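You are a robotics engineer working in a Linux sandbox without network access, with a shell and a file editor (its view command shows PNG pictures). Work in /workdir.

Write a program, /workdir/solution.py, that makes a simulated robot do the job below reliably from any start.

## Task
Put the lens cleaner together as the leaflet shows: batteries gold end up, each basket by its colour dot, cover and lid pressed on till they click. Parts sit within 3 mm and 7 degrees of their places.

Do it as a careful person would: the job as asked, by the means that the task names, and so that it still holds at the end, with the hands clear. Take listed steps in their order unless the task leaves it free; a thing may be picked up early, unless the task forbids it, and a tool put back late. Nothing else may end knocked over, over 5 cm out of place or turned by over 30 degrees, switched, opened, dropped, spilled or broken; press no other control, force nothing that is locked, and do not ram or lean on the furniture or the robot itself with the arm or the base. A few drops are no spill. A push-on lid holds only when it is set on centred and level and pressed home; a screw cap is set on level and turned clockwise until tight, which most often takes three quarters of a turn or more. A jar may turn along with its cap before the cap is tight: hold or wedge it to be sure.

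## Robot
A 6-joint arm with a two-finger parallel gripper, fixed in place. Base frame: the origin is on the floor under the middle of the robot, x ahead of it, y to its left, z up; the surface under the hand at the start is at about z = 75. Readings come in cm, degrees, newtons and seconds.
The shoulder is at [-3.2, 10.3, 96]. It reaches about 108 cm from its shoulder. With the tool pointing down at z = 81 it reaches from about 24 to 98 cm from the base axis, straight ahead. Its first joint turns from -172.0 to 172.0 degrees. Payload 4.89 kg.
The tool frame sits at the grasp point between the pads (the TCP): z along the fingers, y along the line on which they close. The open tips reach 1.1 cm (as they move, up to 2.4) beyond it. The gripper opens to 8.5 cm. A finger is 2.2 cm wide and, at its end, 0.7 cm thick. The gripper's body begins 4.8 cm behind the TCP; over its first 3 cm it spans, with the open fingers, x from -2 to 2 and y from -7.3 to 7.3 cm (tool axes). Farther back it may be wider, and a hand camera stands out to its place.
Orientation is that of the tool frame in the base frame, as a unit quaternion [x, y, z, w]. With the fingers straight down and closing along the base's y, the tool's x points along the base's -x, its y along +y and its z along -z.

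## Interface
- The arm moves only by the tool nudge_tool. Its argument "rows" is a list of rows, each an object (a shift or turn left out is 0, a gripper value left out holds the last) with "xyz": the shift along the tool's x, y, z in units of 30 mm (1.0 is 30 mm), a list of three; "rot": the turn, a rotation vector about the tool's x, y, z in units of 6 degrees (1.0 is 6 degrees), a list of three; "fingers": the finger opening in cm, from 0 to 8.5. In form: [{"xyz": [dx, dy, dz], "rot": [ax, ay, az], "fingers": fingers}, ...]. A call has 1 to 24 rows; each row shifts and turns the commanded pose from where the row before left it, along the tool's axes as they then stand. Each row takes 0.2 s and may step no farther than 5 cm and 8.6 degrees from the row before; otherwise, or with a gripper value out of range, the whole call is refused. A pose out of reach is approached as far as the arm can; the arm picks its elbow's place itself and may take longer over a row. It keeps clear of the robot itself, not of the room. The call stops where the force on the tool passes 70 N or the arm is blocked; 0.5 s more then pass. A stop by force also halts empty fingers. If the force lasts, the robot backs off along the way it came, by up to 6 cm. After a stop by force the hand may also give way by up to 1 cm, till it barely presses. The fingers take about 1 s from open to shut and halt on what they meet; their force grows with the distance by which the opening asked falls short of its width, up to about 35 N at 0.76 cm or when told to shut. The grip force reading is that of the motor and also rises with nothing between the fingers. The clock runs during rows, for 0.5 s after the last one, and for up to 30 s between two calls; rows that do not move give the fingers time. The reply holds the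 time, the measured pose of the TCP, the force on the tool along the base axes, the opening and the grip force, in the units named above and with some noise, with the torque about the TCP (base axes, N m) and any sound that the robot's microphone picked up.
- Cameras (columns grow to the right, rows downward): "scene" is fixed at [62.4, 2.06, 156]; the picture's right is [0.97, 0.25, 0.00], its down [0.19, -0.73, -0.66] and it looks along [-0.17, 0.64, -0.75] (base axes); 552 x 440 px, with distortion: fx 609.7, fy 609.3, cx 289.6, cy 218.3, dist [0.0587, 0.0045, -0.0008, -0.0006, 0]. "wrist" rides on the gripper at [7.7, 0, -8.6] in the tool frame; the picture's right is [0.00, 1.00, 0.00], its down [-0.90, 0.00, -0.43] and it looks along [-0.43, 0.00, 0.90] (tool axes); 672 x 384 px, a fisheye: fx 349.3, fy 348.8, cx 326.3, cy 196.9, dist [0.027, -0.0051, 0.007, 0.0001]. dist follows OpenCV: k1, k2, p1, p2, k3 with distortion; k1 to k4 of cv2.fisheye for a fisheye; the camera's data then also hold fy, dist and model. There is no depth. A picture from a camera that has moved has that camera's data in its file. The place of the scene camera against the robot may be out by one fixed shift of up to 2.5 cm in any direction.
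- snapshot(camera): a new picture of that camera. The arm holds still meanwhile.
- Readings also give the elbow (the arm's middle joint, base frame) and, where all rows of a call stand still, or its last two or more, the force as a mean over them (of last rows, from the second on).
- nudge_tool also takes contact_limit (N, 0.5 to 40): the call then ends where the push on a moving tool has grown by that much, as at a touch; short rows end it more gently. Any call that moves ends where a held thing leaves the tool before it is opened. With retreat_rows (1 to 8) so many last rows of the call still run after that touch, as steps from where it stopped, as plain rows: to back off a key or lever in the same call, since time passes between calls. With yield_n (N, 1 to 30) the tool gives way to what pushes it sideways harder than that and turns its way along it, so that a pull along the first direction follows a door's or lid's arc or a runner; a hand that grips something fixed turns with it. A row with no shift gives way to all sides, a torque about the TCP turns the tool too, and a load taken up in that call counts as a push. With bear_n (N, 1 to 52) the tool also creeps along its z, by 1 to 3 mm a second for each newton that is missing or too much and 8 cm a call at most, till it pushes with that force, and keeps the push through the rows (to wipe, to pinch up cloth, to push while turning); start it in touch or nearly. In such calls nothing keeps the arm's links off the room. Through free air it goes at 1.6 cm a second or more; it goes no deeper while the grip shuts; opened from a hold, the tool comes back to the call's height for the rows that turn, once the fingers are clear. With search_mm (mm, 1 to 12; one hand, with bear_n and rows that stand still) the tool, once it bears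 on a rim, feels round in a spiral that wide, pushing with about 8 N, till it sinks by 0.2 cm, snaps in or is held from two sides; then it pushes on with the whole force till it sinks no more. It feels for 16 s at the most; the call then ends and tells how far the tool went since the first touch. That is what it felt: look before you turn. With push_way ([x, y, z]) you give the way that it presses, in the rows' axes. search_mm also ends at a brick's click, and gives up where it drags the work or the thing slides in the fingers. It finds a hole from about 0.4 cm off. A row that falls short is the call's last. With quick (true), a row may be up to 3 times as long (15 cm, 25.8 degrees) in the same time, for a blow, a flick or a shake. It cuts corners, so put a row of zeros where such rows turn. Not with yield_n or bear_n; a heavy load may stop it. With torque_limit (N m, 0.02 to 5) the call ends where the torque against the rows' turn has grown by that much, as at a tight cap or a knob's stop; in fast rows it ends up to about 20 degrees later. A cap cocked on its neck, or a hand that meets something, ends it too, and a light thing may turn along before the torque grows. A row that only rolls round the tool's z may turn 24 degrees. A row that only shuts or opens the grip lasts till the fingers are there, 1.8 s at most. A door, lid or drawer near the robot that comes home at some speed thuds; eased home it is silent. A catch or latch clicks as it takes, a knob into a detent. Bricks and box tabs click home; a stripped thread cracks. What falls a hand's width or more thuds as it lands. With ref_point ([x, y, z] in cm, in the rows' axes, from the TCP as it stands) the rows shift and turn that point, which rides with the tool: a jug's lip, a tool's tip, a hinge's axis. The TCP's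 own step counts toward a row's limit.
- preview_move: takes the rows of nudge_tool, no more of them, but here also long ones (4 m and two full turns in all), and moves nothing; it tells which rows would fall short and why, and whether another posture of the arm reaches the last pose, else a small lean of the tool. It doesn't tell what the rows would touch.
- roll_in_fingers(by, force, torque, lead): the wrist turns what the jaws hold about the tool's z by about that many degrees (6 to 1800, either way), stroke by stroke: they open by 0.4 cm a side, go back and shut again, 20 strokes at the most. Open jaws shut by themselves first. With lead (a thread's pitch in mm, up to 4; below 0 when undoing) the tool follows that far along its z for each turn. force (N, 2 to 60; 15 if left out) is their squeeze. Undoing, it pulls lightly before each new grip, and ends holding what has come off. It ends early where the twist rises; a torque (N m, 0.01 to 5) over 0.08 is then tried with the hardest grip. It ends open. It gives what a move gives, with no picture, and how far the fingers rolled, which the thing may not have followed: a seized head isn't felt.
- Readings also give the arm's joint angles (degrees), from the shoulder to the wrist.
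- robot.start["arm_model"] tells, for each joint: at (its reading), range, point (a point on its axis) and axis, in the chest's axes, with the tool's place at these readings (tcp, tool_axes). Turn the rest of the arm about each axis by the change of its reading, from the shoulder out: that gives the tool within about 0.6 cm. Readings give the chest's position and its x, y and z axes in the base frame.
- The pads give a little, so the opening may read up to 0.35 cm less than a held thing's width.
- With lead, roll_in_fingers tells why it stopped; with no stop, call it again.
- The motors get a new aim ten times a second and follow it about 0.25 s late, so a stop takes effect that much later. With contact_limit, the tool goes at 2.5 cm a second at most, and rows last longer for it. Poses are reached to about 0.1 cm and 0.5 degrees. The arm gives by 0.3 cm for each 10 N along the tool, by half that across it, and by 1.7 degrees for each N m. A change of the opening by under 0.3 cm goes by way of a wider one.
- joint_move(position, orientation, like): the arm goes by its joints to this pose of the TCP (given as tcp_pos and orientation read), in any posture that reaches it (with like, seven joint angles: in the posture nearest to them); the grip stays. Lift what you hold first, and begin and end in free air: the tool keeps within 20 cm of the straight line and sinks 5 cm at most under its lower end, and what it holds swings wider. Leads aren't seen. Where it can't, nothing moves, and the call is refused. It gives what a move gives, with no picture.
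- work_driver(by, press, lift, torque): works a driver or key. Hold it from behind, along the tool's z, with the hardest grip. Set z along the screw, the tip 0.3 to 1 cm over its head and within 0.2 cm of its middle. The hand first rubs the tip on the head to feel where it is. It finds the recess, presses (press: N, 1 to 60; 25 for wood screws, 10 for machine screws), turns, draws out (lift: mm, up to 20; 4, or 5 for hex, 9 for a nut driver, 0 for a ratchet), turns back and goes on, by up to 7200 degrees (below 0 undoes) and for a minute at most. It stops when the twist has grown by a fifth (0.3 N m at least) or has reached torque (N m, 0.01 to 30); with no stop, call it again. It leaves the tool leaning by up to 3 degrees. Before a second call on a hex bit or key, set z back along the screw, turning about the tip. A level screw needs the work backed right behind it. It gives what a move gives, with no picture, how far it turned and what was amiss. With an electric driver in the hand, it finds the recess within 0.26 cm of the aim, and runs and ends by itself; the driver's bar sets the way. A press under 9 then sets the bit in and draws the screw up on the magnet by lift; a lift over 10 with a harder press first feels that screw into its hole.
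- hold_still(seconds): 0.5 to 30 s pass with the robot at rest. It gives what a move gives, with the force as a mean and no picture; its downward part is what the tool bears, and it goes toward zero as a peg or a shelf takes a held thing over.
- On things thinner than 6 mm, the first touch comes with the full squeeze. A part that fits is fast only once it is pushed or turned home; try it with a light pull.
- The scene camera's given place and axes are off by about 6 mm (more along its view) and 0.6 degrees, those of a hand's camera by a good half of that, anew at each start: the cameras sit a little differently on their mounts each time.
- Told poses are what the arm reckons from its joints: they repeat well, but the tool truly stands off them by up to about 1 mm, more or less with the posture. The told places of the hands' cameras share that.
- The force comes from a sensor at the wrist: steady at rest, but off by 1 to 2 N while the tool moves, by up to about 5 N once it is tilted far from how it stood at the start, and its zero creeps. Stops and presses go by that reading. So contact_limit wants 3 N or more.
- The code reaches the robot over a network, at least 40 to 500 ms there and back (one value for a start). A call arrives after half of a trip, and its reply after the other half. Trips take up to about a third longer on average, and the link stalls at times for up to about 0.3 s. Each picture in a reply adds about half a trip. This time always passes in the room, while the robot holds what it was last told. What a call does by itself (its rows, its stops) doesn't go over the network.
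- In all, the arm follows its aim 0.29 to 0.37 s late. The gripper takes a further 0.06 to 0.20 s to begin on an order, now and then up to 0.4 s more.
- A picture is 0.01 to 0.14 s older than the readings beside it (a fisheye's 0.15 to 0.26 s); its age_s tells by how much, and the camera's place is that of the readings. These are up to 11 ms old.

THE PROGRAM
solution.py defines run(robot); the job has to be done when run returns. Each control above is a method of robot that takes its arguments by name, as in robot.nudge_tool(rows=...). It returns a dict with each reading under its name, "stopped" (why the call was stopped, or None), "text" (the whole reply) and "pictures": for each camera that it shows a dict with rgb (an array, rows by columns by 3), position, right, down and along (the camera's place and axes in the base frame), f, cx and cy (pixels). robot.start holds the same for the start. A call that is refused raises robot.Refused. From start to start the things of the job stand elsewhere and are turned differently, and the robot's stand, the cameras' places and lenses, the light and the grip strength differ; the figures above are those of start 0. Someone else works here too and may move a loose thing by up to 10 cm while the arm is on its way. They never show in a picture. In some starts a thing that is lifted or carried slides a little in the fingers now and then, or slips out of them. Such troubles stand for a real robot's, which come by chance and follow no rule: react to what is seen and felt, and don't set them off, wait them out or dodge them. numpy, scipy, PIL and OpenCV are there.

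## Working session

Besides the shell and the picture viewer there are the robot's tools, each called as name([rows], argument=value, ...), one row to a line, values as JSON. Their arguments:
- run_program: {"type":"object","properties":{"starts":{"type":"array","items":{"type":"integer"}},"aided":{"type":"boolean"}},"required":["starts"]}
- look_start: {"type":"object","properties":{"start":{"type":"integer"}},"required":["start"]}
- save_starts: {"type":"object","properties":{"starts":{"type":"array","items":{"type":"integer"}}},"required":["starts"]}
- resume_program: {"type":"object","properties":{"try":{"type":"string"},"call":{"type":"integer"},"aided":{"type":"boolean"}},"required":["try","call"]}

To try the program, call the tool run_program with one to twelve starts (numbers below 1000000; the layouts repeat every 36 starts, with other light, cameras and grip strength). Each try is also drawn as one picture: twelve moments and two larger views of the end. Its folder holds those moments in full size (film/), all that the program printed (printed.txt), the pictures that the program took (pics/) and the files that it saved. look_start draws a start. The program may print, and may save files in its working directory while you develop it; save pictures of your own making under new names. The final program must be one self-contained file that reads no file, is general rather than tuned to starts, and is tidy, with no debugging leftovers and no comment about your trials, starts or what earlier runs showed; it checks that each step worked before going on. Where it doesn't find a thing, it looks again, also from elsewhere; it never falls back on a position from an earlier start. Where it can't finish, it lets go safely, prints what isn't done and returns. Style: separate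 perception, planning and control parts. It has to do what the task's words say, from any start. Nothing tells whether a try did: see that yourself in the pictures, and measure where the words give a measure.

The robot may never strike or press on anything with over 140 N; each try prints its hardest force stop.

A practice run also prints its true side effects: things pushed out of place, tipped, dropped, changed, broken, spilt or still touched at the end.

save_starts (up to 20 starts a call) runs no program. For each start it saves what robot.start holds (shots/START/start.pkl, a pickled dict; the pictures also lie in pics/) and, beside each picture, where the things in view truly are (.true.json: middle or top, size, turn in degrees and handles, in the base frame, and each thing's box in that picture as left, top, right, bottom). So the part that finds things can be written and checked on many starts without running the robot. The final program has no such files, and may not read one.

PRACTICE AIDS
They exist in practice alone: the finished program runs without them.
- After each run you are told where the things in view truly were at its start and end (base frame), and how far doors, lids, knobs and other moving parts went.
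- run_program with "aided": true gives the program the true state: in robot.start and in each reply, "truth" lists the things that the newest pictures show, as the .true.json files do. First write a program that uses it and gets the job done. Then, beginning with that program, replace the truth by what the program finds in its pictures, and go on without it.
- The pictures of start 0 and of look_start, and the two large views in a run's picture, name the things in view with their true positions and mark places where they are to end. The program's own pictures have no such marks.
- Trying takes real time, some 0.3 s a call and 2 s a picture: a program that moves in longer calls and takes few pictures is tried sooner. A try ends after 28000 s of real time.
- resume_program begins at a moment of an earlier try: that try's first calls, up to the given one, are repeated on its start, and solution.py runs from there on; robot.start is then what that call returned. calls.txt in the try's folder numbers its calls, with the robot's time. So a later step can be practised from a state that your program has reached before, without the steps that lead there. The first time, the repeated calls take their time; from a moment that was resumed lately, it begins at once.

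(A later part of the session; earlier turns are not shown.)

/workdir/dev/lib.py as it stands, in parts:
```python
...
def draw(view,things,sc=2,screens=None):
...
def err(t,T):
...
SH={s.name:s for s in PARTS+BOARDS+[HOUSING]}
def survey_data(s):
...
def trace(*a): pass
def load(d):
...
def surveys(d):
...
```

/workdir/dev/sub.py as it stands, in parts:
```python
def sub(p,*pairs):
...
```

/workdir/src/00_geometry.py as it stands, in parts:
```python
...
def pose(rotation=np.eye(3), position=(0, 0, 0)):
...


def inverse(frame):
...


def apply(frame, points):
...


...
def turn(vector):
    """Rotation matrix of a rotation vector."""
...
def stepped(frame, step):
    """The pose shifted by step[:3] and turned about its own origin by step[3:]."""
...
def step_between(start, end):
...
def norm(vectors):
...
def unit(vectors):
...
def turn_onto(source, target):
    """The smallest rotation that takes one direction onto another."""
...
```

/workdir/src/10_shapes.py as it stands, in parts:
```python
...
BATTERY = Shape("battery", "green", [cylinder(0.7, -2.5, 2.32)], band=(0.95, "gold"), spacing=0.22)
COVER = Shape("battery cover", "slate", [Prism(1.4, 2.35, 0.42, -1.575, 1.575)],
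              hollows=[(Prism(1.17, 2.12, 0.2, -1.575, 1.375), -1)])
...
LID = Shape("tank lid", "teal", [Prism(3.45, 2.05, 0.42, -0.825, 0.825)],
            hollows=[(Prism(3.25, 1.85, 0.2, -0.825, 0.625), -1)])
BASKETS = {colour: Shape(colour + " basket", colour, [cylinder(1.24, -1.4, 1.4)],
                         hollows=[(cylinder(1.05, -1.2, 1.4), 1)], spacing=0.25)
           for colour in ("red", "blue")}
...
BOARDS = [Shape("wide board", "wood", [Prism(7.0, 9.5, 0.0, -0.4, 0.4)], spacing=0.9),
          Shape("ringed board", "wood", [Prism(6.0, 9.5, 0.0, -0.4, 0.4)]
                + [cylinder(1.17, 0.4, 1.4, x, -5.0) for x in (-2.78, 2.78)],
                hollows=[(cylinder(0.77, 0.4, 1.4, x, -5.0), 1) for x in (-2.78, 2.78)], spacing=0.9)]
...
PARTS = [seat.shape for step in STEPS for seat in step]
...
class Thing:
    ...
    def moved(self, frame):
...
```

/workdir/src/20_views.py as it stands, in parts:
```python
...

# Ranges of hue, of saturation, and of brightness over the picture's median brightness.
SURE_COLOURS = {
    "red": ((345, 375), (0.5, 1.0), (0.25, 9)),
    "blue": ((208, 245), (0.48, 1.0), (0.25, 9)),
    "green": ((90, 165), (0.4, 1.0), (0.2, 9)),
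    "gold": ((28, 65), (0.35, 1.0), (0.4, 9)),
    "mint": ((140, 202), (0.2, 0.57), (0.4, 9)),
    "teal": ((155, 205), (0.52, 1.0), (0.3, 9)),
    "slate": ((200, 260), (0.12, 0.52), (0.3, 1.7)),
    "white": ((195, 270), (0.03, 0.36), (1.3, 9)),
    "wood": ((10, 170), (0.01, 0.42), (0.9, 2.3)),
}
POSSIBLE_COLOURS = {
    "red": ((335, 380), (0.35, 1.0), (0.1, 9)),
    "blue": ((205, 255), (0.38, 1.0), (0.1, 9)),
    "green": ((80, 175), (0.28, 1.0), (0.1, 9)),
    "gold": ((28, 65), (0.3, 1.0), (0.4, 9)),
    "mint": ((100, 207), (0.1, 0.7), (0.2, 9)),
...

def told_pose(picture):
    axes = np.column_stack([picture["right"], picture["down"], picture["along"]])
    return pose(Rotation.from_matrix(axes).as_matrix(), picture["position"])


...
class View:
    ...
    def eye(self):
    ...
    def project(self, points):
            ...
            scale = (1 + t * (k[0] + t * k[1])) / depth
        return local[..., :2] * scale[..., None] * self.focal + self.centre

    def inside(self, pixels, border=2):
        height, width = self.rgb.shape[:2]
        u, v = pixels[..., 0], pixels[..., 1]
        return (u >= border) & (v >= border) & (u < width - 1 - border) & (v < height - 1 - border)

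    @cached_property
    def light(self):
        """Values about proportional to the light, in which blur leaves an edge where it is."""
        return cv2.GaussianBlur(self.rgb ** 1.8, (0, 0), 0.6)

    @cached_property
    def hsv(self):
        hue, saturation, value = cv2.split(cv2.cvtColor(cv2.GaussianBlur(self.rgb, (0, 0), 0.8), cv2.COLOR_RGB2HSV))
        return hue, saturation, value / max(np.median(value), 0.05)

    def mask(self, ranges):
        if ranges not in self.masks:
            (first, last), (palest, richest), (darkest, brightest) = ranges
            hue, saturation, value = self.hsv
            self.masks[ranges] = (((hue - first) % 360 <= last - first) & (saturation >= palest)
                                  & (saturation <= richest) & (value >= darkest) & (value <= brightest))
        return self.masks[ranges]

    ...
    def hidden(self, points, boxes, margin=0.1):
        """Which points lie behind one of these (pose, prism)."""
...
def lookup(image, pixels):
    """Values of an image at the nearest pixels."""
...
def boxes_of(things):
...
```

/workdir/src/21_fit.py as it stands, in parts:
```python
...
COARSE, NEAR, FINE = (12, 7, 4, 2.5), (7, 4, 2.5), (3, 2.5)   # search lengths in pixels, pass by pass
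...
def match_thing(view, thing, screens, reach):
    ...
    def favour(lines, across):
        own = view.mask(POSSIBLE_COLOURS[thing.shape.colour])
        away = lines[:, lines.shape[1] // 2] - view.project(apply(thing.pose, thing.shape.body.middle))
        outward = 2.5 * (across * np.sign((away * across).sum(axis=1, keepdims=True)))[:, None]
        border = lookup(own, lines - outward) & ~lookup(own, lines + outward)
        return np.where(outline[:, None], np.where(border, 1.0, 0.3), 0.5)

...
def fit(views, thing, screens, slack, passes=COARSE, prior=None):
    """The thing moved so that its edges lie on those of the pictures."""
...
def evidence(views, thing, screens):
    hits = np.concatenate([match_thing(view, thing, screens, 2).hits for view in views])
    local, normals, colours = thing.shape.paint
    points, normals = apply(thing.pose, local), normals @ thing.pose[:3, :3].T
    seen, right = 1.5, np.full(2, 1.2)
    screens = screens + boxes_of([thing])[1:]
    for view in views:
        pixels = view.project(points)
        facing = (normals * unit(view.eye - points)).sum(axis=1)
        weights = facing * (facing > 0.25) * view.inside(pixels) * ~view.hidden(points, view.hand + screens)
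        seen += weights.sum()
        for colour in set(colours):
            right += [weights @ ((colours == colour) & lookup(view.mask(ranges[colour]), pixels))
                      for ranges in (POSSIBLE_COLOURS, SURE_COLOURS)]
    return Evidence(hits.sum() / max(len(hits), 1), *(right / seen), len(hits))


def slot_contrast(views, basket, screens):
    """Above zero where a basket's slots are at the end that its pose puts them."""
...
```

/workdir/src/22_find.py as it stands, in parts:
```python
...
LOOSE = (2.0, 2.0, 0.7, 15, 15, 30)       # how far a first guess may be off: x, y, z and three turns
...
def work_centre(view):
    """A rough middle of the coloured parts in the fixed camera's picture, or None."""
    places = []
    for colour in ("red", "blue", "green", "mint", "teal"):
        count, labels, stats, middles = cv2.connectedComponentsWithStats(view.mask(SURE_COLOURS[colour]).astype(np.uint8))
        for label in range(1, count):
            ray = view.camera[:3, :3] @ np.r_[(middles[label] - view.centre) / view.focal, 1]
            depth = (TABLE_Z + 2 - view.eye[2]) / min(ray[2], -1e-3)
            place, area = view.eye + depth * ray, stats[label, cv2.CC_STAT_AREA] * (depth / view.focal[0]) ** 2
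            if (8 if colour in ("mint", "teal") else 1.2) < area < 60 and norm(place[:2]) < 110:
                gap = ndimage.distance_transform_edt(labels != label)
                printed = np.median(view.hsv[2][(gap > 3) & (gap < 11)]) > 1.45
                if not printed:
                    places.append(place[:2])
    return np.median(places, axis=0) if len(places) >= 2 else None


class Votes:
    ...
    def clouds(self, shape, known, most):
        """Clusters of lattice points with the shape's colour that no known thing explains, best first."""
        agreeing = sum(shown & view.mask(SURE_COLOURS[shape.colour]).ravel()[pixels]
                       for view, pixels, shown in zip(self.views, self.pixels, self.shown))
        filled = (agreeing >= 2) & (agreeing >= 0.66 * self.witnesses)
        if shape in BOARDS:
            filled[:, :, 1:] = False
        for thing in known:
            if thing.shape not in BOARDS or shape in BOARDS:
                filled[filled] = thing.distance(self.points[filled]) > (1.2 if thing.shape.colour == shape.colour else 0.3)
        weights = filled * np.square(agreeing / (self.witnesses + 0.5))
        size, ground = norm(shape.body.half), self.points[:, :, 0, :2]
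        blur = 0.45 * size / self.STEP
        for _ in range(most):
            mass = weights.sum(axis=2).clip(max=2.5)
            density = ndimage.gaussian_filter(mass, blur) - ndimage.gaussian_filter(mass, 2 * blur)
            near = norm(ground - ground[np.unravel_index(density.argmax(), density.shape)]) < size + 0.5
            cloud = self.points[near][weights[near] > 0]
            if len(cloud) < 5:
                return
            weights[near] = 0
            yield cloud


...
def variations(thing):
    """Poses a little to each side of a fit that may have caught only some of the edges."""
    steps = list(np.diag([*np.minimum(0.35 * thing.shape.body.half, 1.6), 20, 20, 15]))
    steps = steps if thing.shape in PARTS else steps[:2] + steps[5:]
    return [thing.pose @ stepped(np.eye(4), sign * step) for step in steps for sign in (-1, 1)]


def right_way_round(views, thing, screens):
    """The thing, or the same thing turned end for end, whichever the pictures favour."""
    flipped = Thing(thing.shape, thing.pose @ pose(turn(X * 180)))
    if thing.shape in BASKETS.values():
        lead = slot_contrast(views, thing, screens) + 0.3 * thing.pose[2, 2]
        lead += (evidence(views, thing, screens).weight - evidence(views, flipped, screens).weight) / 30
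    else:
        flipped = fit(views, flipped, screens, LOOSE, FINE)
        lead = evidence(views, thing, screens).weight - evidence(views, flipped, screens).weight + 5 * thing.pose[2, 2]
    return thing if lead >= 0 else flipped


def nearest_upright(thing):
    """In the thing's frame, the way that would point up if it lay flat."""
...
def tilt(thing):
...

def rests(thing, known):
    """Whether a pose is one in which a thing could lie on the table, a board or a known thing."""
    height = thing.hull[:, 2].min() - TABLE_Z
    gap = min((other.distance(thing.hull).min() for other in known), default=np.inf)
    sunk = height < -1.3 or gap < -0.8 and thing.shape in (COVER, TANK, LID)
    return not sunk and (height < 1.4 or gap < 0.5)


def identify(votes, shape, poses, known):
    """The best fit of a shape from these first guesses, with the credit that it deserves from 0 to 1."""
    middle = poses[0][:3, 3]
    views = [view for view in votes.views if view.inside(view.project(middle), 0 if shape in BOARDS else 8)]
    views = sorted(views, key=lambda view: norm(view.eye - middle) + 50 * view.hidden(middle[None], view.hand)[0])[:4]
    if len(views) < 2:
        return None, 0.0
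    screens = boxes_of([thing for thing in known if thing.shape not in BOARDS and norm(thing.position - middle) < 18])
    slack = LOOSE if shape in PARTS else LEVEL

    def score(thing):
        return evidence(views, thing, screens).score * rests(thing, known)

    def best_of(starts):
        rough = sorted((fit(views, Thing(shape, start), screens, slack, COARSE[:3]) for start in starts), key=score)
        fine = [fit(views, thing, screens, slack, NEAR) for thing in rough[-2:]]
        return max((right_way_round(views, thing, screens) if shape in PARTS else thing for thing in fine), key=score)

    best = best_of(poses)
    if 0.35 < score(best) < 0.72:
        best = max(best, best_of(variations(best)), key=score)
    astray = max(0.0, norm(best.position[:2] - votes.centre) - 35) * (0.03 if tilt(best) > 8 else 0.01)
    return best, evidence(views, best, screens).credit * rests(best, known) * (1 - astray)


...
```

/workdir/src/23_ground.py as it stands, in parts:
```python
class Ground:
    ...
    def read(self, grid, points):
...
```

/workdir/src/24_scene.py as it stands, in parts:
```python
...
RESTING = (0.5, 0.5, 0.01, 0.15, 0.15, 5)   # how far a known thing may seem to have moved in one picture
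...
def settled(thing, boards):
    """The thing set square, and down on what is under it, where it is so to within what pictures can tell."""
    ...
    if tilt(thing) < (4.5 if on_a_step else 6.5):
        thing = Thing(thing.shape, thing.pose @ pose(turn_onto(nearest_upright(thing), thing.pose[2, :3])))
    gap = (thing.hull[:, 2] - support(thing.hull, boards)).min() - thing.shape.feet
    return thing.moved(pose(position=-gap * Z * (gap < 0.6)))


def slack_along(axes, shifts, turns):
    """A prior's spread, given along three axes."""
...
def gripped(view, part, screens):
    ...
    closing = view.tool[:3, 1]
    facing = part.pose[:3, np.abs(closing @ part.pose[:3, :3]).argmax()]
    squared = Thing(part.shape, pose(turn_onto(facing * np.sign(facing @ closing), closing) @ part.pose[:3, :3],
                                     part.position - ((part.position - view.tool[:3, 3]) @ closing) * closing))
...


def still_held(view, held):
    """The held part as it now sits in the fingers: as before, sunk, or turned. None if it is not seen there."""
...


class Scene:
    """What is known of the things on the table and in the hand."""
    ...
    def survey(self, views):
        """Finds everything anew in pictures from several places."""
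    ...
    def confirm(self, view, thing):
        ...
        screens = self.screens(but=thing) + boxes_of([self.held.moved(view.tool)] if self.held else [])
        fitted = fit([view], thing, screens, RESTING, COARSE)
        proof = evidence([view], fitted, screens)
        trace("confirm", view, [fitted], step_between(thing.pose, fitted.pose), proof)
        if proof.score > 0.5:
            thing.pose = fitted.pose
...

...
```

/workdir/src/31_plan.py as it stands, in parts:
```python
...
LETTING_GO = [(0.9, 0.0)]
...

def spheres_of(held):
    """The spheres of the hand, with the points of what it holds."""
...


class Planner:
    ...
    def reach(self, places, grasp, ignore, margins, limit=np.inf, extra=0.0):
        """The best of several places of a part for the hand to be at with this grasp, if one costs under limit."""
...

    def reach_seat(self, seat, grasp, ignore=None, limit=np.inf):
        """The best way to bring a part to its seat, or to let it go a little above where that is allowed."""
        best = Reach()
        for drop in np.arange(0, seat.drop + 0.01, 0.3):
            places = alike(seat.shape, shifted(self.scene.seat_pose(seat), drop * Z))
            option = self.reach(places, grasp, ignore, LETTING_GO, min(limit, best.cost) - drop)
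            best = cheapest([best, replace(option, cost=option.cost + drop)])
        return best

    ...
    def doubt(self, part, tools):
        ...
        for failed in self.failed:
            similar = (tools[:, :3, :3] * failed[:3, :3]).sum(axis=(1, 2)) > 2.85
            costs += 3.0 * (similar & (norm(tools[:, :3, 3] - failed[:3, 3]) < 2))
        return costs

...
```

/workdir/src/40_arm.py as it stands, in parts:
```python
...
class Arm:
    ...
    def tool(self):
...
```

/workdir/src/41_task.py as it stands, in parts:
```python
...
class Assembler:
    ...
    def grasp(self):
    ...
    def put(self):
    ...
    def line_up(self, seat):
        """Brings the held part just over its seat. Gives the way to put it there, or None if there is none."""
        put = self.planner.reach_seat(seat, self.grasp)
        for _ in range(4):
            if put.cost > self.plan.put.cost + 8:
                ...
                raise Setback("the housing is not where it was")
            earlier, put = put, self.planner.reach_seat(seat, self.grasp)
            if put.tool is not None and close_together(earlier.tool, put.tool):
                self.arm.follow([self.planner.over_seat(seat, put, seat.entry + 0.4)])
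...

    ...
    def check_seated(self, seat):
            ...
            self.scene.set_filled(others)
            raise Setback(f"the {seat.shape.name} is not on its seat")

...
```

View /workdir/dev/b.png

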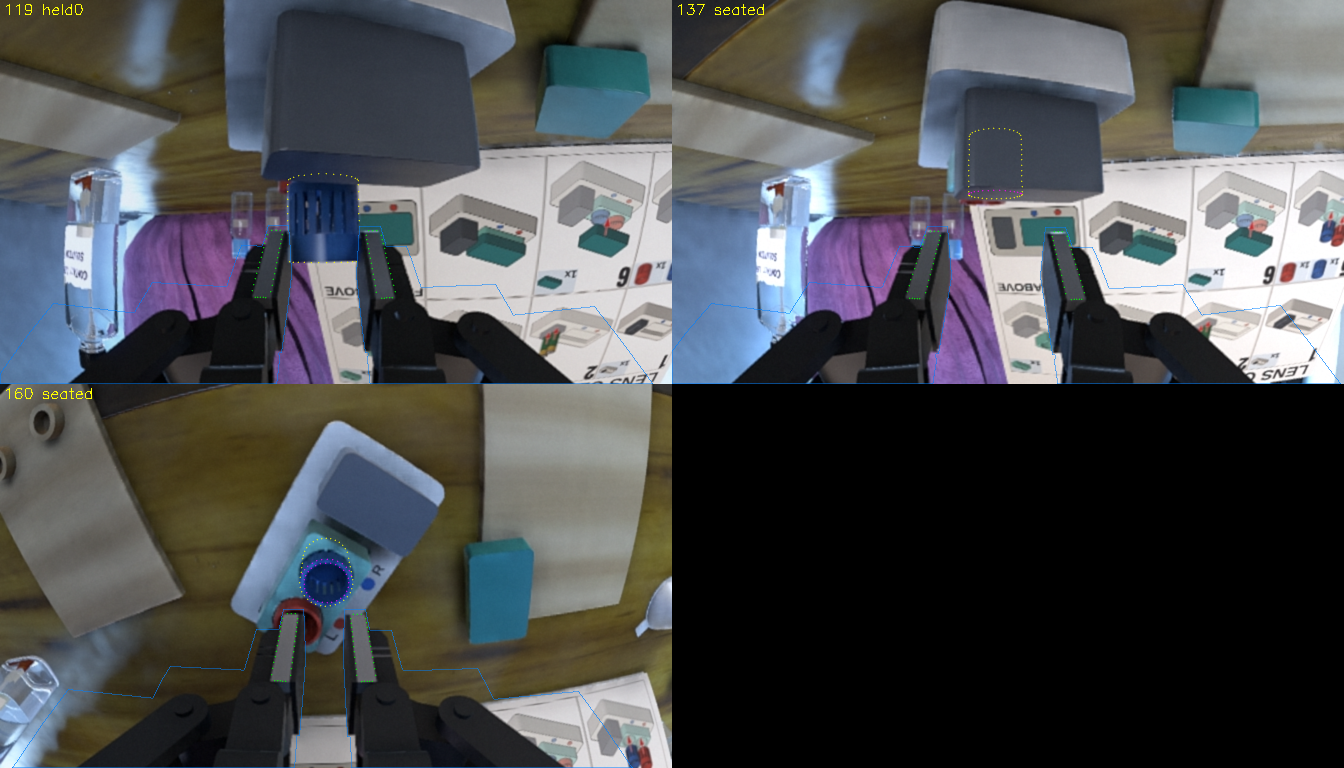

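View /workdir/dev/a.png

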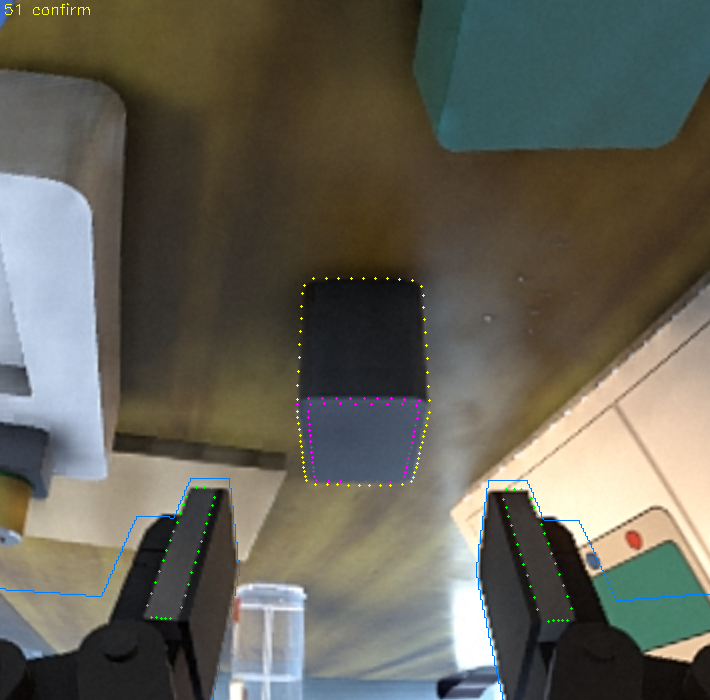

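```bash
cd /workdir; cat > dev/t11.py <<'E'
# orientation of parts in all surveys vs truth
from lib import *
for d in sys.argv[1:]:
  for f in sorted(glob.glob(f'/workdir/runs/{d}')):
    n=f.split('/')[-1]
    for i,W,T,c in surveys(n):
        o=[]
        for t in T:
            if t.shape not in PARTS or t.shape is BATTERY: continue
            m=t.position
            V=[v for v in W if v.inside(v.project(m),8)];V=sorted(V,key=lambda v:norm(v.eye-m)+50*v.hidden(m[None],v.hand)[0])[:4]
            sc=boxes_of([u for u in T if u is not t and u.shape not in BOARDS])
            fl=Thing(t.shape,t.pose@pose(turn(X*180)))
            if t.shape not in BASKETS.values(): fl=fit(V,fl,sc,LOOSE,FINE)
            o.append('%s %.0f:%.0f'%(t.shape.colour,t.pose[2,2],evidence(V,t,sc).weight-evidence(V,fl,sc).weight)+(' s%.1f'%slot_contrast(V,t,sc) if t.shape.is_round else ''))
        print(n,i,*o,sep='  ')
E
cd dev; python t11.py '011_*' '010_*'
```

```text
011_start11  13  teal 1:-13  mint 1:56  slate 1:-9  red 1:56 s0.8  blue 1:54 s0.0
011_start12  13  teal 1:-15  mint 1:78  slate -1:-45  red 1:59 s1.0  blue 1:44 s1.1
011_start12  66  teal 1:-16  mint 1:58  slate 1:-13  red 1:55 s1.7  blue 1:49 s1.2
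011_start13  13  teal 1:11  mint 1:82  slate 1:14  red 1:58 s1.0  blue 1:40 s1.0
011_start13  130  teal 1:19  blue 1:59 s1.1
011_start16  13  teal 1:13  mint 1:123  slate 1:10  red 1:49 s0.4  blue 1:54 s0.4
011_start17  13  teal 1:3  mint 1:65  slate 1:-12  red 1:64 s1.2  blue 1:57 s1.6
011_start18  13  teal 1:23  mint 1:104  slate 1:5  red 1:54 s1.4  blue 1:35 s0.4
011_start2  13  teal 1:20  mint 1:94  slate 1:8  red 1:47 s0.3  blue 1:58 s0.7
011_start3  13  teal 1:16  mint 1:83  slate 1:-6  red 1:30 s-0.0  blue 1:45 s0.7
011_start5  13  teal 1:15  mint 1:109  slate 1:2  red 1:59 s0.9  blue 1:54 s1.1
011_start5  141  teal 1:13  blue 1:60 s1.2
011_start7  13  teal 1:-1  mint 1:115  slate 1:6  red 1:51 s0.4  blue 1:34 s1.0
011_start7  152  teal 1:-4
011_start8  13  teal 1:26  mint 1:88  slate 1:-0  red 1:60 s0.6  blue 1:65 s1.3
011_start9  13  teal 1:4  mint 1:79  slate 1:-7  red 1:30 s0.0  blue 1:57 s1.0
010_start14  13  teal 1:14  mint 1:104  slate 1:-18  red 1:62 s0.7  blue 0:2 s1.4
010_start14  133  teal 1:21  blue 0:22 s1.5
010_start15  13  teal 1:9  mint 1:75  slate 1:-25  red 1:49 s0.7  blue 1:53 s0.5
010_start21  13  teal 1:4  mint 1:120  slate 1:-5  red -0:-22 s1.3  blue 1:38 s1.9
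010_start21  26  teal 1:-19  mint 1:87  slate 1:4  red 0:-23 s1.6  blue 1:51 s1.7
010_start23  13  teal 1:16  mint 1:82  slate 1:-29  red 1:57 s1.9  blue 0:10 s1.3
010_start25  13  teal 1:6  mint 1:83  slate 1:-35  red 1:52 s0.6  blue 0:10 s0.9
010_start27  13  teal 1:-4  mint 1:75  slate 1:-22  red -0:-22 s1.9  blue 1:53 s1.7
010_start28  13  teal 0:0  mint 1:62  slate 1:4  red -0:-12 s1.0  blue 1:51 s0.9
010_start28  162  teal 1:13
010_start31  13  teal 1:-5  mint 1:88  slate 1:-19  red 1:56 s1.1  blue -0:9 s1.8
```

```bash
cd /workdir; cat dev/sub.py; cat dev/t10.py; python dev/sum.py '010_start28'; cat > /tmp/e.py <<'E'
exec(open('dev/sub.py').read())
sub('22_find',
'''    if thing.shape in BASKETS.values():
        lead = slot_contrast(views, thing, screens) + 0.3 * thing.pose[2, 2]
        lead += (evidence(views, thing, screens).weight - evidence(views, flipped, screens).weight) / 30
    else:
        flipped = fit(views, flipped, screens, LOOSE, FINE)
        lead = evidence(views, thing, screens).weight - evidence(views, flipped, screens).weight + 5 * thing.pose[2, 2]
''','''    lead = evidence(views, thing, screens).weight - evidence(views, flipped, screens).weight + 6 * thing.pose[2, 2]
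    if thing.shape in BASKETS.values():
        lead += 30 * slot_contrast(views, thing, screens)
''')
E
python /tmp/e.py; sed -i '/fl=fit/d' dev/t11.py; cd dev; python t11.py '011_*' '010_*' | awk '{print $1,$4,$6,$8}' | tr '\n' ';'
cat > t12.py <<'E'
from lib import *
import collections
R=collections.defaultdict(list)
for d in sys.argv[1:]:
  for f in sorted(glob.glob(f'/workdir/runs/{d}')):
    LOG,view,things=load(f.split('/')[-1])
    for i,(tag,ix,ts,data) in enumerate(LOG):
        if tag=='confirm' and ts[0][0]!='housing':
            t=things(ts)[0];V=[view(ix)];fl=Thing(t.shape,t.pose@pose(turn(X*180)))
            l=evidence(V,t,[]).weight-evidence(V,fl,[]).weight
            if t.shape in BASKETS.values(): l+=30*slot_contrast(V,t,[])
            R[t.shape.colour,round(t.pose[2,2])].append(round(l))
for k in R: print(k,sorted(R[k]))
E
python t12.py '011_*' '010_*' '009_*'
```

```text
def sub(p,*pairs):
    p='/workdir/src/'+p+'.py';s=open(p).read()
    for a,b in zip(pairs[::2],pairs[1::2]):
        if isinstance(a,tuple):
            i=s.index(a[0]);j=s.index(a[1],i) if a[1] else len(s);s=s[:i]+b+s[j:]
        else:
            assert s.count(a)==1,(p,a,s.count(a));s=s.replace(a,b)
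    open(p,'w').write(s)
exec(open('/workdir/dev/lib.py').read())
ims=[]
def rep(tag,sc,TT,t0):
    o=[]
    for t in sc.things:
        r=err(t,TT)
        if r and (norm(r[0][:2])>(.4 if t.shape in BOARDS else .25) or abs(r[1])>3 or abs(r[2])>3): o.append('%s[%.2f z%.2f t%.0f y%.0f]'%(t.shape.name,norm(r[0][:2]),r[0][2],r[1],r[2]))
    print(tag,'t%.0f'%(time.time()-t0),'H' if sc.housing else 'NOHOUSING','missing',[s.name for s in sc.missing],len(sc.boards),*o,flush=True)
    if sc.ground: ims.append(ground_im(sc.ground,TT,2))
for s in (1,7,13,20,29,33,35):
    V,T,c,TT=survey_data(s);sc=Scene();t0=time.time()
    for v in V: v.mount=sc.mount
    sc.centre=c;sc.survey(V[:6]);rep(s,sc,TT,t0)
for d in [f[5:] for f in sorted(glob.glob('runs/009_*')+glob.glob('runs/010_*'))]:
    i,W,T,c=next(surveys(d));sc=Scene();t0=time.time()
    for v in W: v.mount=sc.mount
    sc.centre=c;sc.survey(W);rep(d,sc,sum([w.truth for w in W],[]),t0)
while len(ims)%5: ims.append(ims[0]*0)
cv2.imwrite('dev/a.png',np.vstack([np.hstack(ims[i:i+5]) for i in range(0,len(ims),5)]))
010_start28 | 17 green -0.0 | 35 green 0.1 | 53 slate 1.3 0.1 | 81 mint 0.0 | 99 blue 0.1 | 118 red>T c16 t29/65 | 133 red -0.0 !!148 be taken where it lies | 166 teal>T c17 t35/45 | 181 teal 0.5
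011_start11 1:7 1:87 1:1;011_start12 1:25 1:102 -1:-13;011_start12 1:22 1:94 1:8;011_start13 1:23 1:100 1:16;011_start13 1:27 1:59 ;011_start16 1:16 1:126 1:10;011_start17 1:23 1:86 1:9;011_start18 1:28 1:112 1:10;011_start2 1:22 1:101 1:11;011_start3 1:21 1:105 1:7;011_start5 1:23 1:123 1:10;011_start5 1:22 1:60 ;011_start7 1:17 1:114 1:7;011_start7 1:25  ;011_start8 1:30 1:87 1:7;011_start9 1:22 1:97 1:6;010_start14 1:23 1:110 1:10;010_start14 1:22 0:22 ;010_start15 1:21 1:107 1:11;010_start21 1:19 1:120 1:11;010_start21 1:23 1:96 1:11;010_start23 1:22 1:95 1:7;010_start25 1:12 1:84 1:2;010_start27 1:28 1:98 1:15;010_start28 0:0 1:91 1:12;010_start28 1:17  ;010_start31 1:23 1:108 1:15;('green', 1) [19, 20, 20, 20, 22, 22, 22, 22, 22, 23, 23, 23, 23, 23, 23, 24, 24, 24, 24, 25, 25, 25, 26, 26, 26, 26, 26, 26, 27, 27, 28, 28, 28, 28, 28, 28, 29, 29, 29, 29, 32, 37, 38, 38, 38, 39, 40, 40, 48]
('slate', 1) [7, 8, 12, 12, 12, 13, 13, 15, 16, 16, 17, 17, 17, 17, 17, 17, 18, 18, 19, 19, 20, 20, 22, 25]
('mint', 1) [16, 18, 18, 19, 19, 19, 20, 20, 20, 20, 20, 21, 22, 22, 22, 22, 23, 23, 23, 23, 23, 25, 25, 26]
('red', 1) [11, 12, 12, 14, 14, 14, 15, 15, 15, 16, 16, 16, 16, 16, 16, 16, 16, 16, 16, 16, 17, 17, 74]
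('blue', 1) [-18, -17, 15, 15, 16, 16, 16, 16, 16, 16, 16, 16, 16, 16, 17, 17, 17, 17, 17, 17, 17, 17, 17, 18, 79]
('teal', 1) [0, 16, 19, 19, 22, 23, 23, 24, 25, 25, 26, 26, 26, 26, 26, 28, 28, 28, 28, 29, 29, 30, 30, 31, 32, 34, 34, 35, 35]
('slate', -1) [-8]
('blue', 0) [5, 10, 71, 82, 84, 87, 98]
('green', 0) [23, 25, 26, 32, 35, 46]
('red', 0) [71, 90, 95]
```

```bash
cd /workdir; cat > dev/t13.py <<'E'
from lib import *
ims=[]
for i,W,T,c in surveys('010_start28'):
    TT=sum([w.truth for w in W],[])
    t=[t for t in T if t.shape is LID][0];r=err(t,TT);print(i,t.position,r[:3],r[3]['centre'],c)
    for k in (3,4,5): ims.append(cv2.resize(draw(W[k],T),None,fx=.33,fy=.33,interpolation=cv2.INTER_AREA))
cv2.imwrite('dev/a.png',np.vstack([np.hstack(ims[:3]),np.hstack(ims[3:])]))
E
python dev/t13.py
```

```text
13 [ 37.811 114.698  79.402] (array([-27.689,  39.898,   3.002]), np.float64(60.086865391733866), np.float64(-36.68328709825481)) [65.5, 74.8, 76.4] [67.757 72.509]
162 [65.694 74.735 76.422] (array([ 0.194, -0.065,  0.022]), np.float64(0.4593466027308182), np.float64(-0.1738922459516914)) [65.5, 74.8, 76.4] [67.757 72.509]
```

View /workdir/dev/a.png

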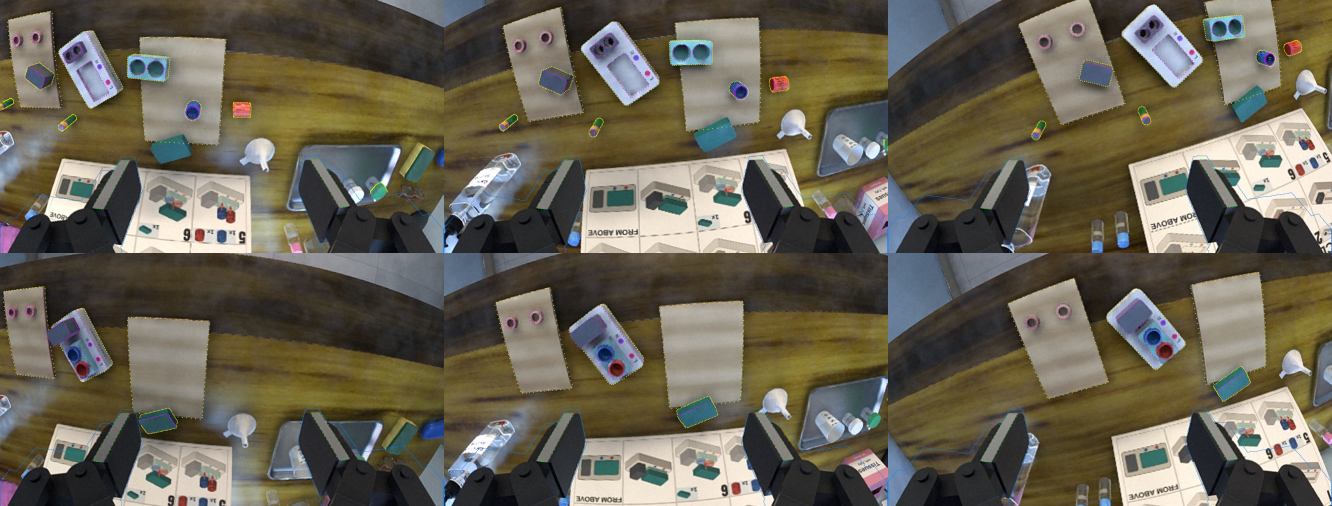

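```bash
cd /workdir; cat > /tmp/e.py <<'E'
exec(open('dev/sub.py').read())
sub('24_scene',
'''        fitted = fit([view], thing, screens, RESTING, COARSE)
''','''        fitted = fit([view], thing, screens, RESTING, COARSE)
        if thing.shape in (COVER, LID):   # their open side shows only from near by
            fitted = right_way_round([view], fitted, screens)
''')
sub('31_plan',
'''    def reach_seat(self, seat, grasp, ignore=None, limit=np.inf):
        """The best way to bring a part to its seat, or to let it go a little above where that is allowed."""
''','''    def reach_seat(self, seat, grasp, ignore=None, limit=np.inf, like=None):
        """The best way to bring a part to its seat, or a little above where it may drop in; a tie goes to like."""
''',
'''            option = self.reach(places, grasp, ignore, LETTING_GO, min(limit, best.cost) - drop)
''','''            change = 0.0 if like is None else 1.0 * ~turned_alike(places @ grasp.tool, like)
            option = self.reach(places, grasp, ignore, LETTING_GO, min(limit, best.cost) - drop, change)
''',
'''            similar = (tools[:, :3, :3] * failed[:3, :3]).sum(axis=(1, 2)) > 2.85
            costs += 3.0 * (similar & (norm(tools[:, :3, 3] - failed[:3, 3]) < 2))
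''','''            costs += 3.0 * (turned_alike(tools, failed) & (norm(tools[:, :3, 3] - failed[:3, 3]) < 2))
''',
'''def spheres_of(held):''','''def turned_alike(tools, other):
    """Which of several poses are turned to within about 20 degrees of another."""
    return (tools[:, :3, :3] * other[:3, :3]).sum(axis=(1, 2)) > 2.88


def spheres_of(held):''')
sub('41_task',
'''            earlier, put = put, self.planner.reach_seat(seat, self.grasp)
''','''            earlier, put = put, self.planner.reach_seat(seat, self.grasp, like=put.tool)
''',
'''        put = self.planner.reach_seat(seat, self.grasp)
''','''        put = self.planner.reach_seat(seat, self.grasp, like=self.arm.aim)
''',
'is not on its seat','is not to be seen on its seat')
E
python /tmp/e.py; sed -i "s#glob.glob('runs/010_\*'))#glob.glob('runs/010_*')+glob.glob('runs/011_*'))#" dev/t10.py; time python dev/t10.py
```

```text
1 t6 H missing [] 2
7 t5 H missing [] 2 tank lid[0.27 z-0.18 t0 y0]
13 t6 H missing [] 2 tank lid[0.27 z0.03 t0 y-1] battery cover[0.30 z-0.07 t-0 y0] red basket[0.28 z0.00 t0 y0] blue basket[0.30 z0.00 t0 y0]
20 t3 H missing [] 2
29 t8 H missing [] 2
33 t6 H missing [] 2
35 t6 H missing [] 2
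009_start10 t3 H missing [] 2
009_start14 t3 H missing [] 2
009_start4 t3 H missing [] 2
009_start6 t3 H missing [] 2
010_start14 t3 H missing [] 2
010_start15 t4 H missing [] 2
010_start21 t3 H missing [] 2
010_start23 t3 H missing [] 2
010_start25 t3 H missing [] 2
010_start27 t5 H missing ['battery cover'] 2
010_start28 t3 H missing [] 2 battery[0.25 z0.00 t0 y0]
010_start31 t3 H missing [] 2
011_start11 t3 H missing [] 2
011_start12 t3 H missing [] 2
011_start13 t6 H missing [] 2
011_start16 t6 H missing [] 2
011_start17 t2 H missing [] 2
011_start18 t3 H missing [] 2
011_start2 t5 H missing [] 2
011_start3 t8 H missing [] 2
011_start5 t3 H missing [] 2
011_start7 t3 H missing [] 2
011_start8 t5 H missing [] 2
011_start9 t3 H missing [] 2
real	2m11.902s
user	2m17.238s
sys	0m1.886s
```

```bash
cd /workdir; cat > dev/t14.py <<'E'
exec(open('/workdir/dev/lib.py').read())
i,W,T,c=next(surveys('010_start27'));sc=Scene()
TT=sum([w.truth for w in W],[])
print([u for u in TT if u['name']=='battery cover'][0])
_id=identify
def identify(votes,shape,poses,known):
    t,cr=_id(votes,shape,poses,known)
    if shape is COVER: print(poses[0][:3,3],t and t.position,t and tilt(t),cr)
    return t,cr
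for v in W: v.mount=sc.mount
sc.centre=c;sc.survey(W)
t=[t for t in T if t.shape is COVER][0]
ims=[]
for v in W:
    u=(v.project(t.position)*3).astype(int);im=cv2.copyMakeBorder(draw(v,[t],3),110,110,110,110,0)
    if v.inside(u/3): ims.append(im[u[1]:u[1]+220,u[0]:u[0]+220]);print(evidence([v],t,[]))
cv2.imwrite('dev/a.png',np.hstack(ims))
E
python dev/t14.py
```

```text
{'name': 'battery cover', 'centre': [79.2, 45.7, 77.4], 'size': [2.8, 4.7, 3.2], 'yaw': -154.0, 'tilt': 0, 'foot_top_z': [75.8, 78.9]}
[80.144 46.177 76.975] [79.65  46.061 76.927] 19.559500581332117 0.4939591247432236
[ 31.869 100.738  76.975] [ 31.131 100.785  77.449] 12.602365584612185 0.19380135029879653
[77.696  7.608 76.975] [78.512  7.439 75.79 ] 7.910429537600531 0.2974579810884204
[74.069  8.988 76.975] [75.477  9.36  75.766] 33.624953057336405 0.0
[70.631  6.916 76.975] [71.659  7.257 76.916] 5.298272836880507 0.13267841121106128
[68.939 14.99  76.975] [71.145 14.734 76.131] 10.247823750041297 0.0
[87.416 27.388 76.975] [88.444 26.444 76.026] 15.900569580430888 0.0
[ 33.336 104.374  76.975] [ 33.659 105.165  76.376] 7.892415298199038 0.39036024580536743
[54.165 96.61  76.975] [53.672 96.108 76.899] 25.523914490096626 0.36348812849587564
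[64.674 11.673 76.975] [65.085 10.416 76.24 ] 32.24617965863316 0.2033887129773552
[110.169  55.873  76.975] [109.274  55.419  79.249] 34.58260017817971 0.16945564647432917
[104.07   59.617  76.975] [101.758  58.916  79.297] 30.769663576045886 0.0
Evidence(edges=np.float64(0.7123149986623937), colour=np.float64(0.6038924360812027), vivid=np.float64(0.49545307926973053), samples=53)
Evidence(edges=np.float64(0.7342369714735946), colour=np.float64(0.620129594484571), vivid=np.float64(0.4902770903400719), samples=78)
Evidence(edges=np.float64(0.0), colour=np.float64(0.7999999999999999), vivid=np.float64(0.7999999999999999), samples=0)
Evidence(edges=np.float64(0.6382516715355934), colour=np.float64(0.7838614888648724), vivid=np.float64(0.5153416141149105), samples=86)
Evidence(edges=np.float64(0.7778177241930987), colour=np.float64(0.8656519027706452), vivid=np.float64(0.7747705753790871), samples=81)
Evidence(edges=np.float64(0.844632146250037), colour=np.float64(0.9011619023733305), vivid=np.float64(0.8389954291005443), samples=79)
```

View /workdir/dev/a.png

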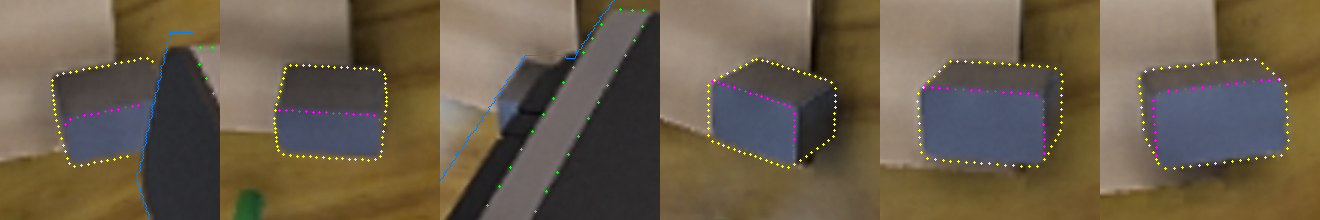

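```bash
cd /workdir; cat > /tmp/e.py <<'E'
exec(open('dev/sub.py').read())
sub('22_find',
'''    best = best_of(poses)
    if 0.35 < score(best) < 0.72:
        best = max(best, best_of(variations(best)), key=score)
''','''    best, to_beat = best_of(poses), 0.35
    while to_beat < score(best) < 0.72:
        best, to_beat = max(best, best_of(variations(best)), key=score), score(best) + 0.03
''',
'''    return [thing.pose @ stepped(np.eye(4), sign * step) for step in steps for sign in (-1, 1)]
''','''    return [squared(thing).pose] + [thing.pose @ stepped(np.eye(4), sign * step) for step in steps for sign in (-1, 1)]
''',
'''def rests(thing, known):''','''def squared(thing):
    """The thing turned so that it lies flat."""
    return Thing(thing.shape, thing.pose @ pose(turn_onto(nearest_upright(thing), thing.pose[2, :3])))


def rests(thing, known):''')
sub('24_scene',
'''        thing = Thing(thing.shape, thing.pose @ pose(turn_onto(nearest_upright(thing), thing.pose[2, :3])))
''','''        thing = squared(thing)
''',
('''    squared = Thing(part.shape''','''def still_held'''),
'''    centred = Thing(part.shape, pose(turn_onto(facing * np.sign(facing @ closing), closing) @ part.pose[:3, :3],
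                                     part.position - ((part.position - view.tool[:3, 3]) @ closing) * closing))
    level = unit(np.cross(closing, Z))
    slack = slack_along(np.column_stack([level, closing, np.cross(level, closing)]), (0.2, 0.1, 0.005), (0.2, 0.2, 1))
    fitted = fit([view], centred, screens, slack, NEAR)
    trace("gripped", view, [fitted], np.kron(np.eye(2), view.tool[:3, :3].T) @ step_between(centred.pose, fitted.pose), evidence([view], fitted, screens))
    proof = evidence([view], fitted, screens)
    return (fitted if proof.score > 0.5 and proof.samples > 20 else centred).moved(inverse(view.tool))


''')
E
python /tmp/e.py
cat > dev/t15.py <<'E'
# offline benchmark of first surveys: credits of true and false finds
exec(open('/workdir/dev/lib.py').read())
import multiprocessing,collections
cv2.setNumThreads(1)
_id=identify;REC=[]
def identify(votes,shape,poses,known):
    t,cr=_id(votes,shape,poses,known)
    if t: REC.append((t.moved(np.eye(4)),cr))
    return t,cr
def one(d):
    REC.clear();t0=time.time();sc=Scene()
    if isinstance(d,int): W,T,c,TT=survey_data(d);W=W[:6]
    else: i,W,T,c=next(surveys(d));TT=sum([w.truth for w in W],[])
    for v in W: v.mount=sc.mount
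    sc.centre=c;sc.survey(W);o=[]
    for t in sc.things:
        r=err(t,TT)
        if r and (norm(r[0][:2])>.4 or abs(r[1])>3 or abs(r[2])>3): o.append('%s[%.2f z%.2f t%.0f y%.0f]'%(t.shape.name,norm(r[0][:2]),r[0][2],r[1],r[2]))
    if o or not sc.all_found: print(d,[s.name for s in sc.missing],len(sc.boards),*o,flush=True)
    return [(t.shape.name,bool(err(t,TT)) and norm(err(t,TT)[0])<2.5,round(float(cr),2),d) for t,cr in REC],time.time()-t0
D=[1,7,13,20,29,33,35]+[f[5:] for p in sys.argv[1:] for f in sorted(glob.glob('runs/'+p))]
R=multiprocessing.Pool(2).map(one,D);A=sum([r[0] for r in R],[])
for n in SH: print(n,[(a[2],str(a[3]).replace('_start','/')) for a in sorted([a for a in A if a[0]==n and a[1]],key=lambda a:a[2])[:4]],'false',sorted(a[2] for a in A if a[0]==n and not a[1])[-3:])
print('time',np.mean([r[1] for r in R]),max(r[1] for r in R))
E
OMP_NUM_THREADS=1 python dev/t15.py '009_*' '010_*' '011_*'
```

```text
010_start27 ['battery cover'] 2
battery [(0.06, '009/10'), (0.75, '20'), (0.76, '009/6'), (0.77, '011/16')] false [0.28, 0.28, 0.34]
battery cover [(0.49, '010/27'), (0.71, '33'), (0.75, '011/3'), (0.76, '20')] false [0.39, 0.48, 0.49]
rinsing tank [(0.83, '009/14'), (0.84, '010/14'), (0.84, '011/7'), (0.86, '29')] false [0.44]
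red basket [(0.7, '011/3'), (0.71, '1'), (0.73, '011/18'), (0.74, '011/2')] false [0.0, 0.1]
blue basket [(0.55, '33'), (0.71, '29'), (0.72, '35'), (0.72, '011/3')] false [0.09, 0.09, 0.15]
tank lid [(0.8, '011/2'), (0.85, '011/11'), (0.85, '011/7'), (0.86, '010/15')] false []
wide board [(0.72, '011/16'), (0.73, '29'), (0.78, '011/2'), (0.79, '011/11')] false [0.38, 0.45, 0.55]
ringed board [(0.68, '7'), (0.68, '29'), (0.7, '35'), (0.71, '011/3')] false [0.54, 0.55, 0.56]
housing [(0.77, '009/4'), (0.78, '011/3'), (0.81, '010/27'), (0.82, '7')] false [0.14, 0.15]
time 5.091136163280856 10.8786039352417
```

```bash
cd /workdir; cat > dev/t16.py <<'E'
exec(open('/workdir/dev/lib.py').read())
for d in [f[5:] for p in ('009_*','010_*','011_*') for f in sorted(glob.glob('runs/'+p))]:
    i,W,T,c=next(surveys(d));t=[t for t in T if t.shape is COVER][0]
    p,n,_=COVER.paint;p=apply(t.pose,p*.9);n=n@t.pose[:3,:3].T;S=[];B=[]
    for v in W:
        px=v.project(p);k=((n*unit(v.eye-p)).sum(1)>.3)&(abs(n[:,2])<.5)&v.inside(px)&~v.hidden(p,v.hand)
        S+=list(np.stack([lookup(h,px[k]) for h in v.hsv]+[lookup(v.mask(POSSIBLE_COLOURS['slate']),px[k])],1))
    S=np.array(S);bad=S[S[:,3]==0]
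    if len(bad)>.15*len(S): print(d,'%.2f'%(len(bad)/len(S)),np.percentile(bad[:,:3],(10,50,90),axis=0).T.round(2).ravel(),'median sat %.2f'%np.median(W[4].hsv[1]))
E
python dev/t16.py
```

```text
009_start14 0.42 [21.81 31.92 43.5   0.03  0.05  0.07  0.58  0.64  0.79] median sat 0.28
009_start6 0.48 [29.4  40.01 50.85  0.03  0.11  0.18  0.51  0.61  0.82] median sat 0.38
010_start14 0.42 [23.18 31.31 46.14  0.03  0.04  0.07  0.57  0.64  0.79] median sat 0.27
010_start15 0.24 [27.05 46.15 67.94  0.01  0.03  0.14  0.38  0.65  0.79] median sat 0.30
010_start27 0.56 [15.   21.45 25.02  0.1   0.15  0.18  0.51  0.6   0.65] median sat 0.27
010_start31 0.22 [19.73 27.93 36.85  0.02  0.06  0.09  0.48  0.7   0.75] median sat 0.28
011_start12 0.67 [25.54 31.35 34.89  0.12  0.16  0.23  0.42  0.52  0.66] median sat 0.24
011_start13 0.52 [54.1  61.78 70.43  0.05  0.08  0.12  0.56  0.65  0.75] median sat 0.23
011_start3 0.37 [20.4  38.85 56.75  0.02  0.05  0.11  0.49  0.62  0.79] median sat 0.29
```

```bash
cd /workdir; cat > /tmp/e.py <<'E'
exec(open('dev/sub.py').read())
import re
sub('20_views',
('''# Ranges of hue''','''def told_pose'''),
'''# Ranges of hue, of saturation, and of brightness over the picture's median brightness.
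# The first set of each colour surely shows it; the others may, in shade or in tinted light.
COLOURS = {
    "red": [((345, 375), (0.5, 1.0), (0.25, 9)), ((335, 380), (0.35, 1.0), (0.1, 9))],
    "blue": [((208, 245), (0.48, 1.0), (0.25, 9)), ((205, 255), (0.38, 1.0), (0.1, 9))],
    "green": [((90, 165), (0.4, 1.0), (0.2, 9)), ((80, 175), (0.28, 1.0), (0.1, 9))],
    "gold": [((28, 65), (0.35, 1.0), (0.4, 9)), ((28, 65), (0.3, 1.0), (0.4, 9))],
    "mint": [((140, 202), (0.2, 0.57), (0.4, 9)), ((100, 207), (0.1, 0.7), (0.2, 9))],
    "teal": [((155, 205), (0.52, 1.0), (0.3, 9)), ((130, 210), (0.25, 1.0), (0.1, 9))],
    "slate": [((200, 260), (0.12, 0.52), (0.3, 1.7)), ((75, 370), (0.0, 0.58), (0.1, 2.2)),
              ((10, 75), (0.0, 0.26), (0.1, 0.85))],
    "white": [((195, 270), (0.03, 0.36), (1.3, 9)), ((0, 360), (0.0, 0.38), (0.55, 9))],
    "wood": [((10, 170), (0.01, 0.42), (0.9, 2.3)), ((0, 360), (0.0, 0.45), (0.7, 9))],
}


''',
('''    def mask(self, ranges):''','''    @cached_property
    def pale'''),
'''    def mask(self, colour, sure=True):
        """The pixels that surely have a colour, or that may have it."""
        if (colour, sure) not in self.masks:
            hue, saturation, value = self.hsv
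            self.masks[colour, sure] = np.any([
                ((hue - first) % 360 <= last - first) & (saturation >= palest) & (saturation <= richest)
                & (value >= darkest) & (value <= brightest)
                for (first, last), (palest, richest), (darkest, brightest) in COLOURS[colour][:1 if sure else None]
            ], axis=0)
        return self.masks[colour, sure]

''')
sub('21_fit','view.mask(POSSIBLE_COLOURS[thing.shape.colour])','view.mask(thing.shape.colour, sure=False)',
'''lookup(view.mask(ranges[colour]), pixels))
                      for ranges in (POSSIBLE_COLOURS, SURE_COLOURS)]''','''lookup(view.mask(colour, sure), pixels))
                      for sure in (False, True)]''')
sub('22_find','view.mask(SURE_COLOURS[colour])','view.mask(colour)','view.mask(SURE_COLOURS[shape.colour])','view.mask(shape.colour)')
E
python /tmp/e.py; grep -n "_COLOURS" src/*; OMP_NUM_THREADS=1 python dev/t15.py '009_*' '010_*' '011_*'
```

```text
battery [(0.06, '009/10'), (0.75, '20'), (0.76, '009/6'), (0.77, '011/16')] false [0.28, 0.28, 0.34]
battery cover [(0.76, '33'), (0.77, '009/10'), (0.78, '29'), (0.78, '011/3')] false [0.36, 0.47, 0.54]
rinsing tank [(0.83, '009/14'), (0.84, '010/14'), (0.84, '011/7'), (0.86, '29')] false [0.44]
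red basket [(0.7, '011/3'), (0.71, '1'), (0.73, '011/18'), (0.74, '011/2')] false [0.0, 0.1]
blue basket [(0.55, '33'), (0.71, '29'), (0.72, '35'), (0.72, '011/3')] false [0.09, 0.09, 0.15]
tank lid [(0.8, '011/2'), (0.85, '011/11'), (0.85, '011/7'), (0.86, '010/15')] false []
wide board [(0.72, '011/16'), (0.73, '29'), (0.78, '011/2'), (0.79, '011/11')] false [0.38, 0.45, 0.55]
ringed board [(0.68, '7'), (0.68, '29'), (0.7, '35'), (0.71, '011/3')] false [0.54, 0.55, 0.56]
housing [(0.77, '009/4'), (0.78, '011/3'), (0.81, '010/27'), (0.82, '7')] false [0.14, 0.15]
time 4.7994299550210275 10.859318494796753
```

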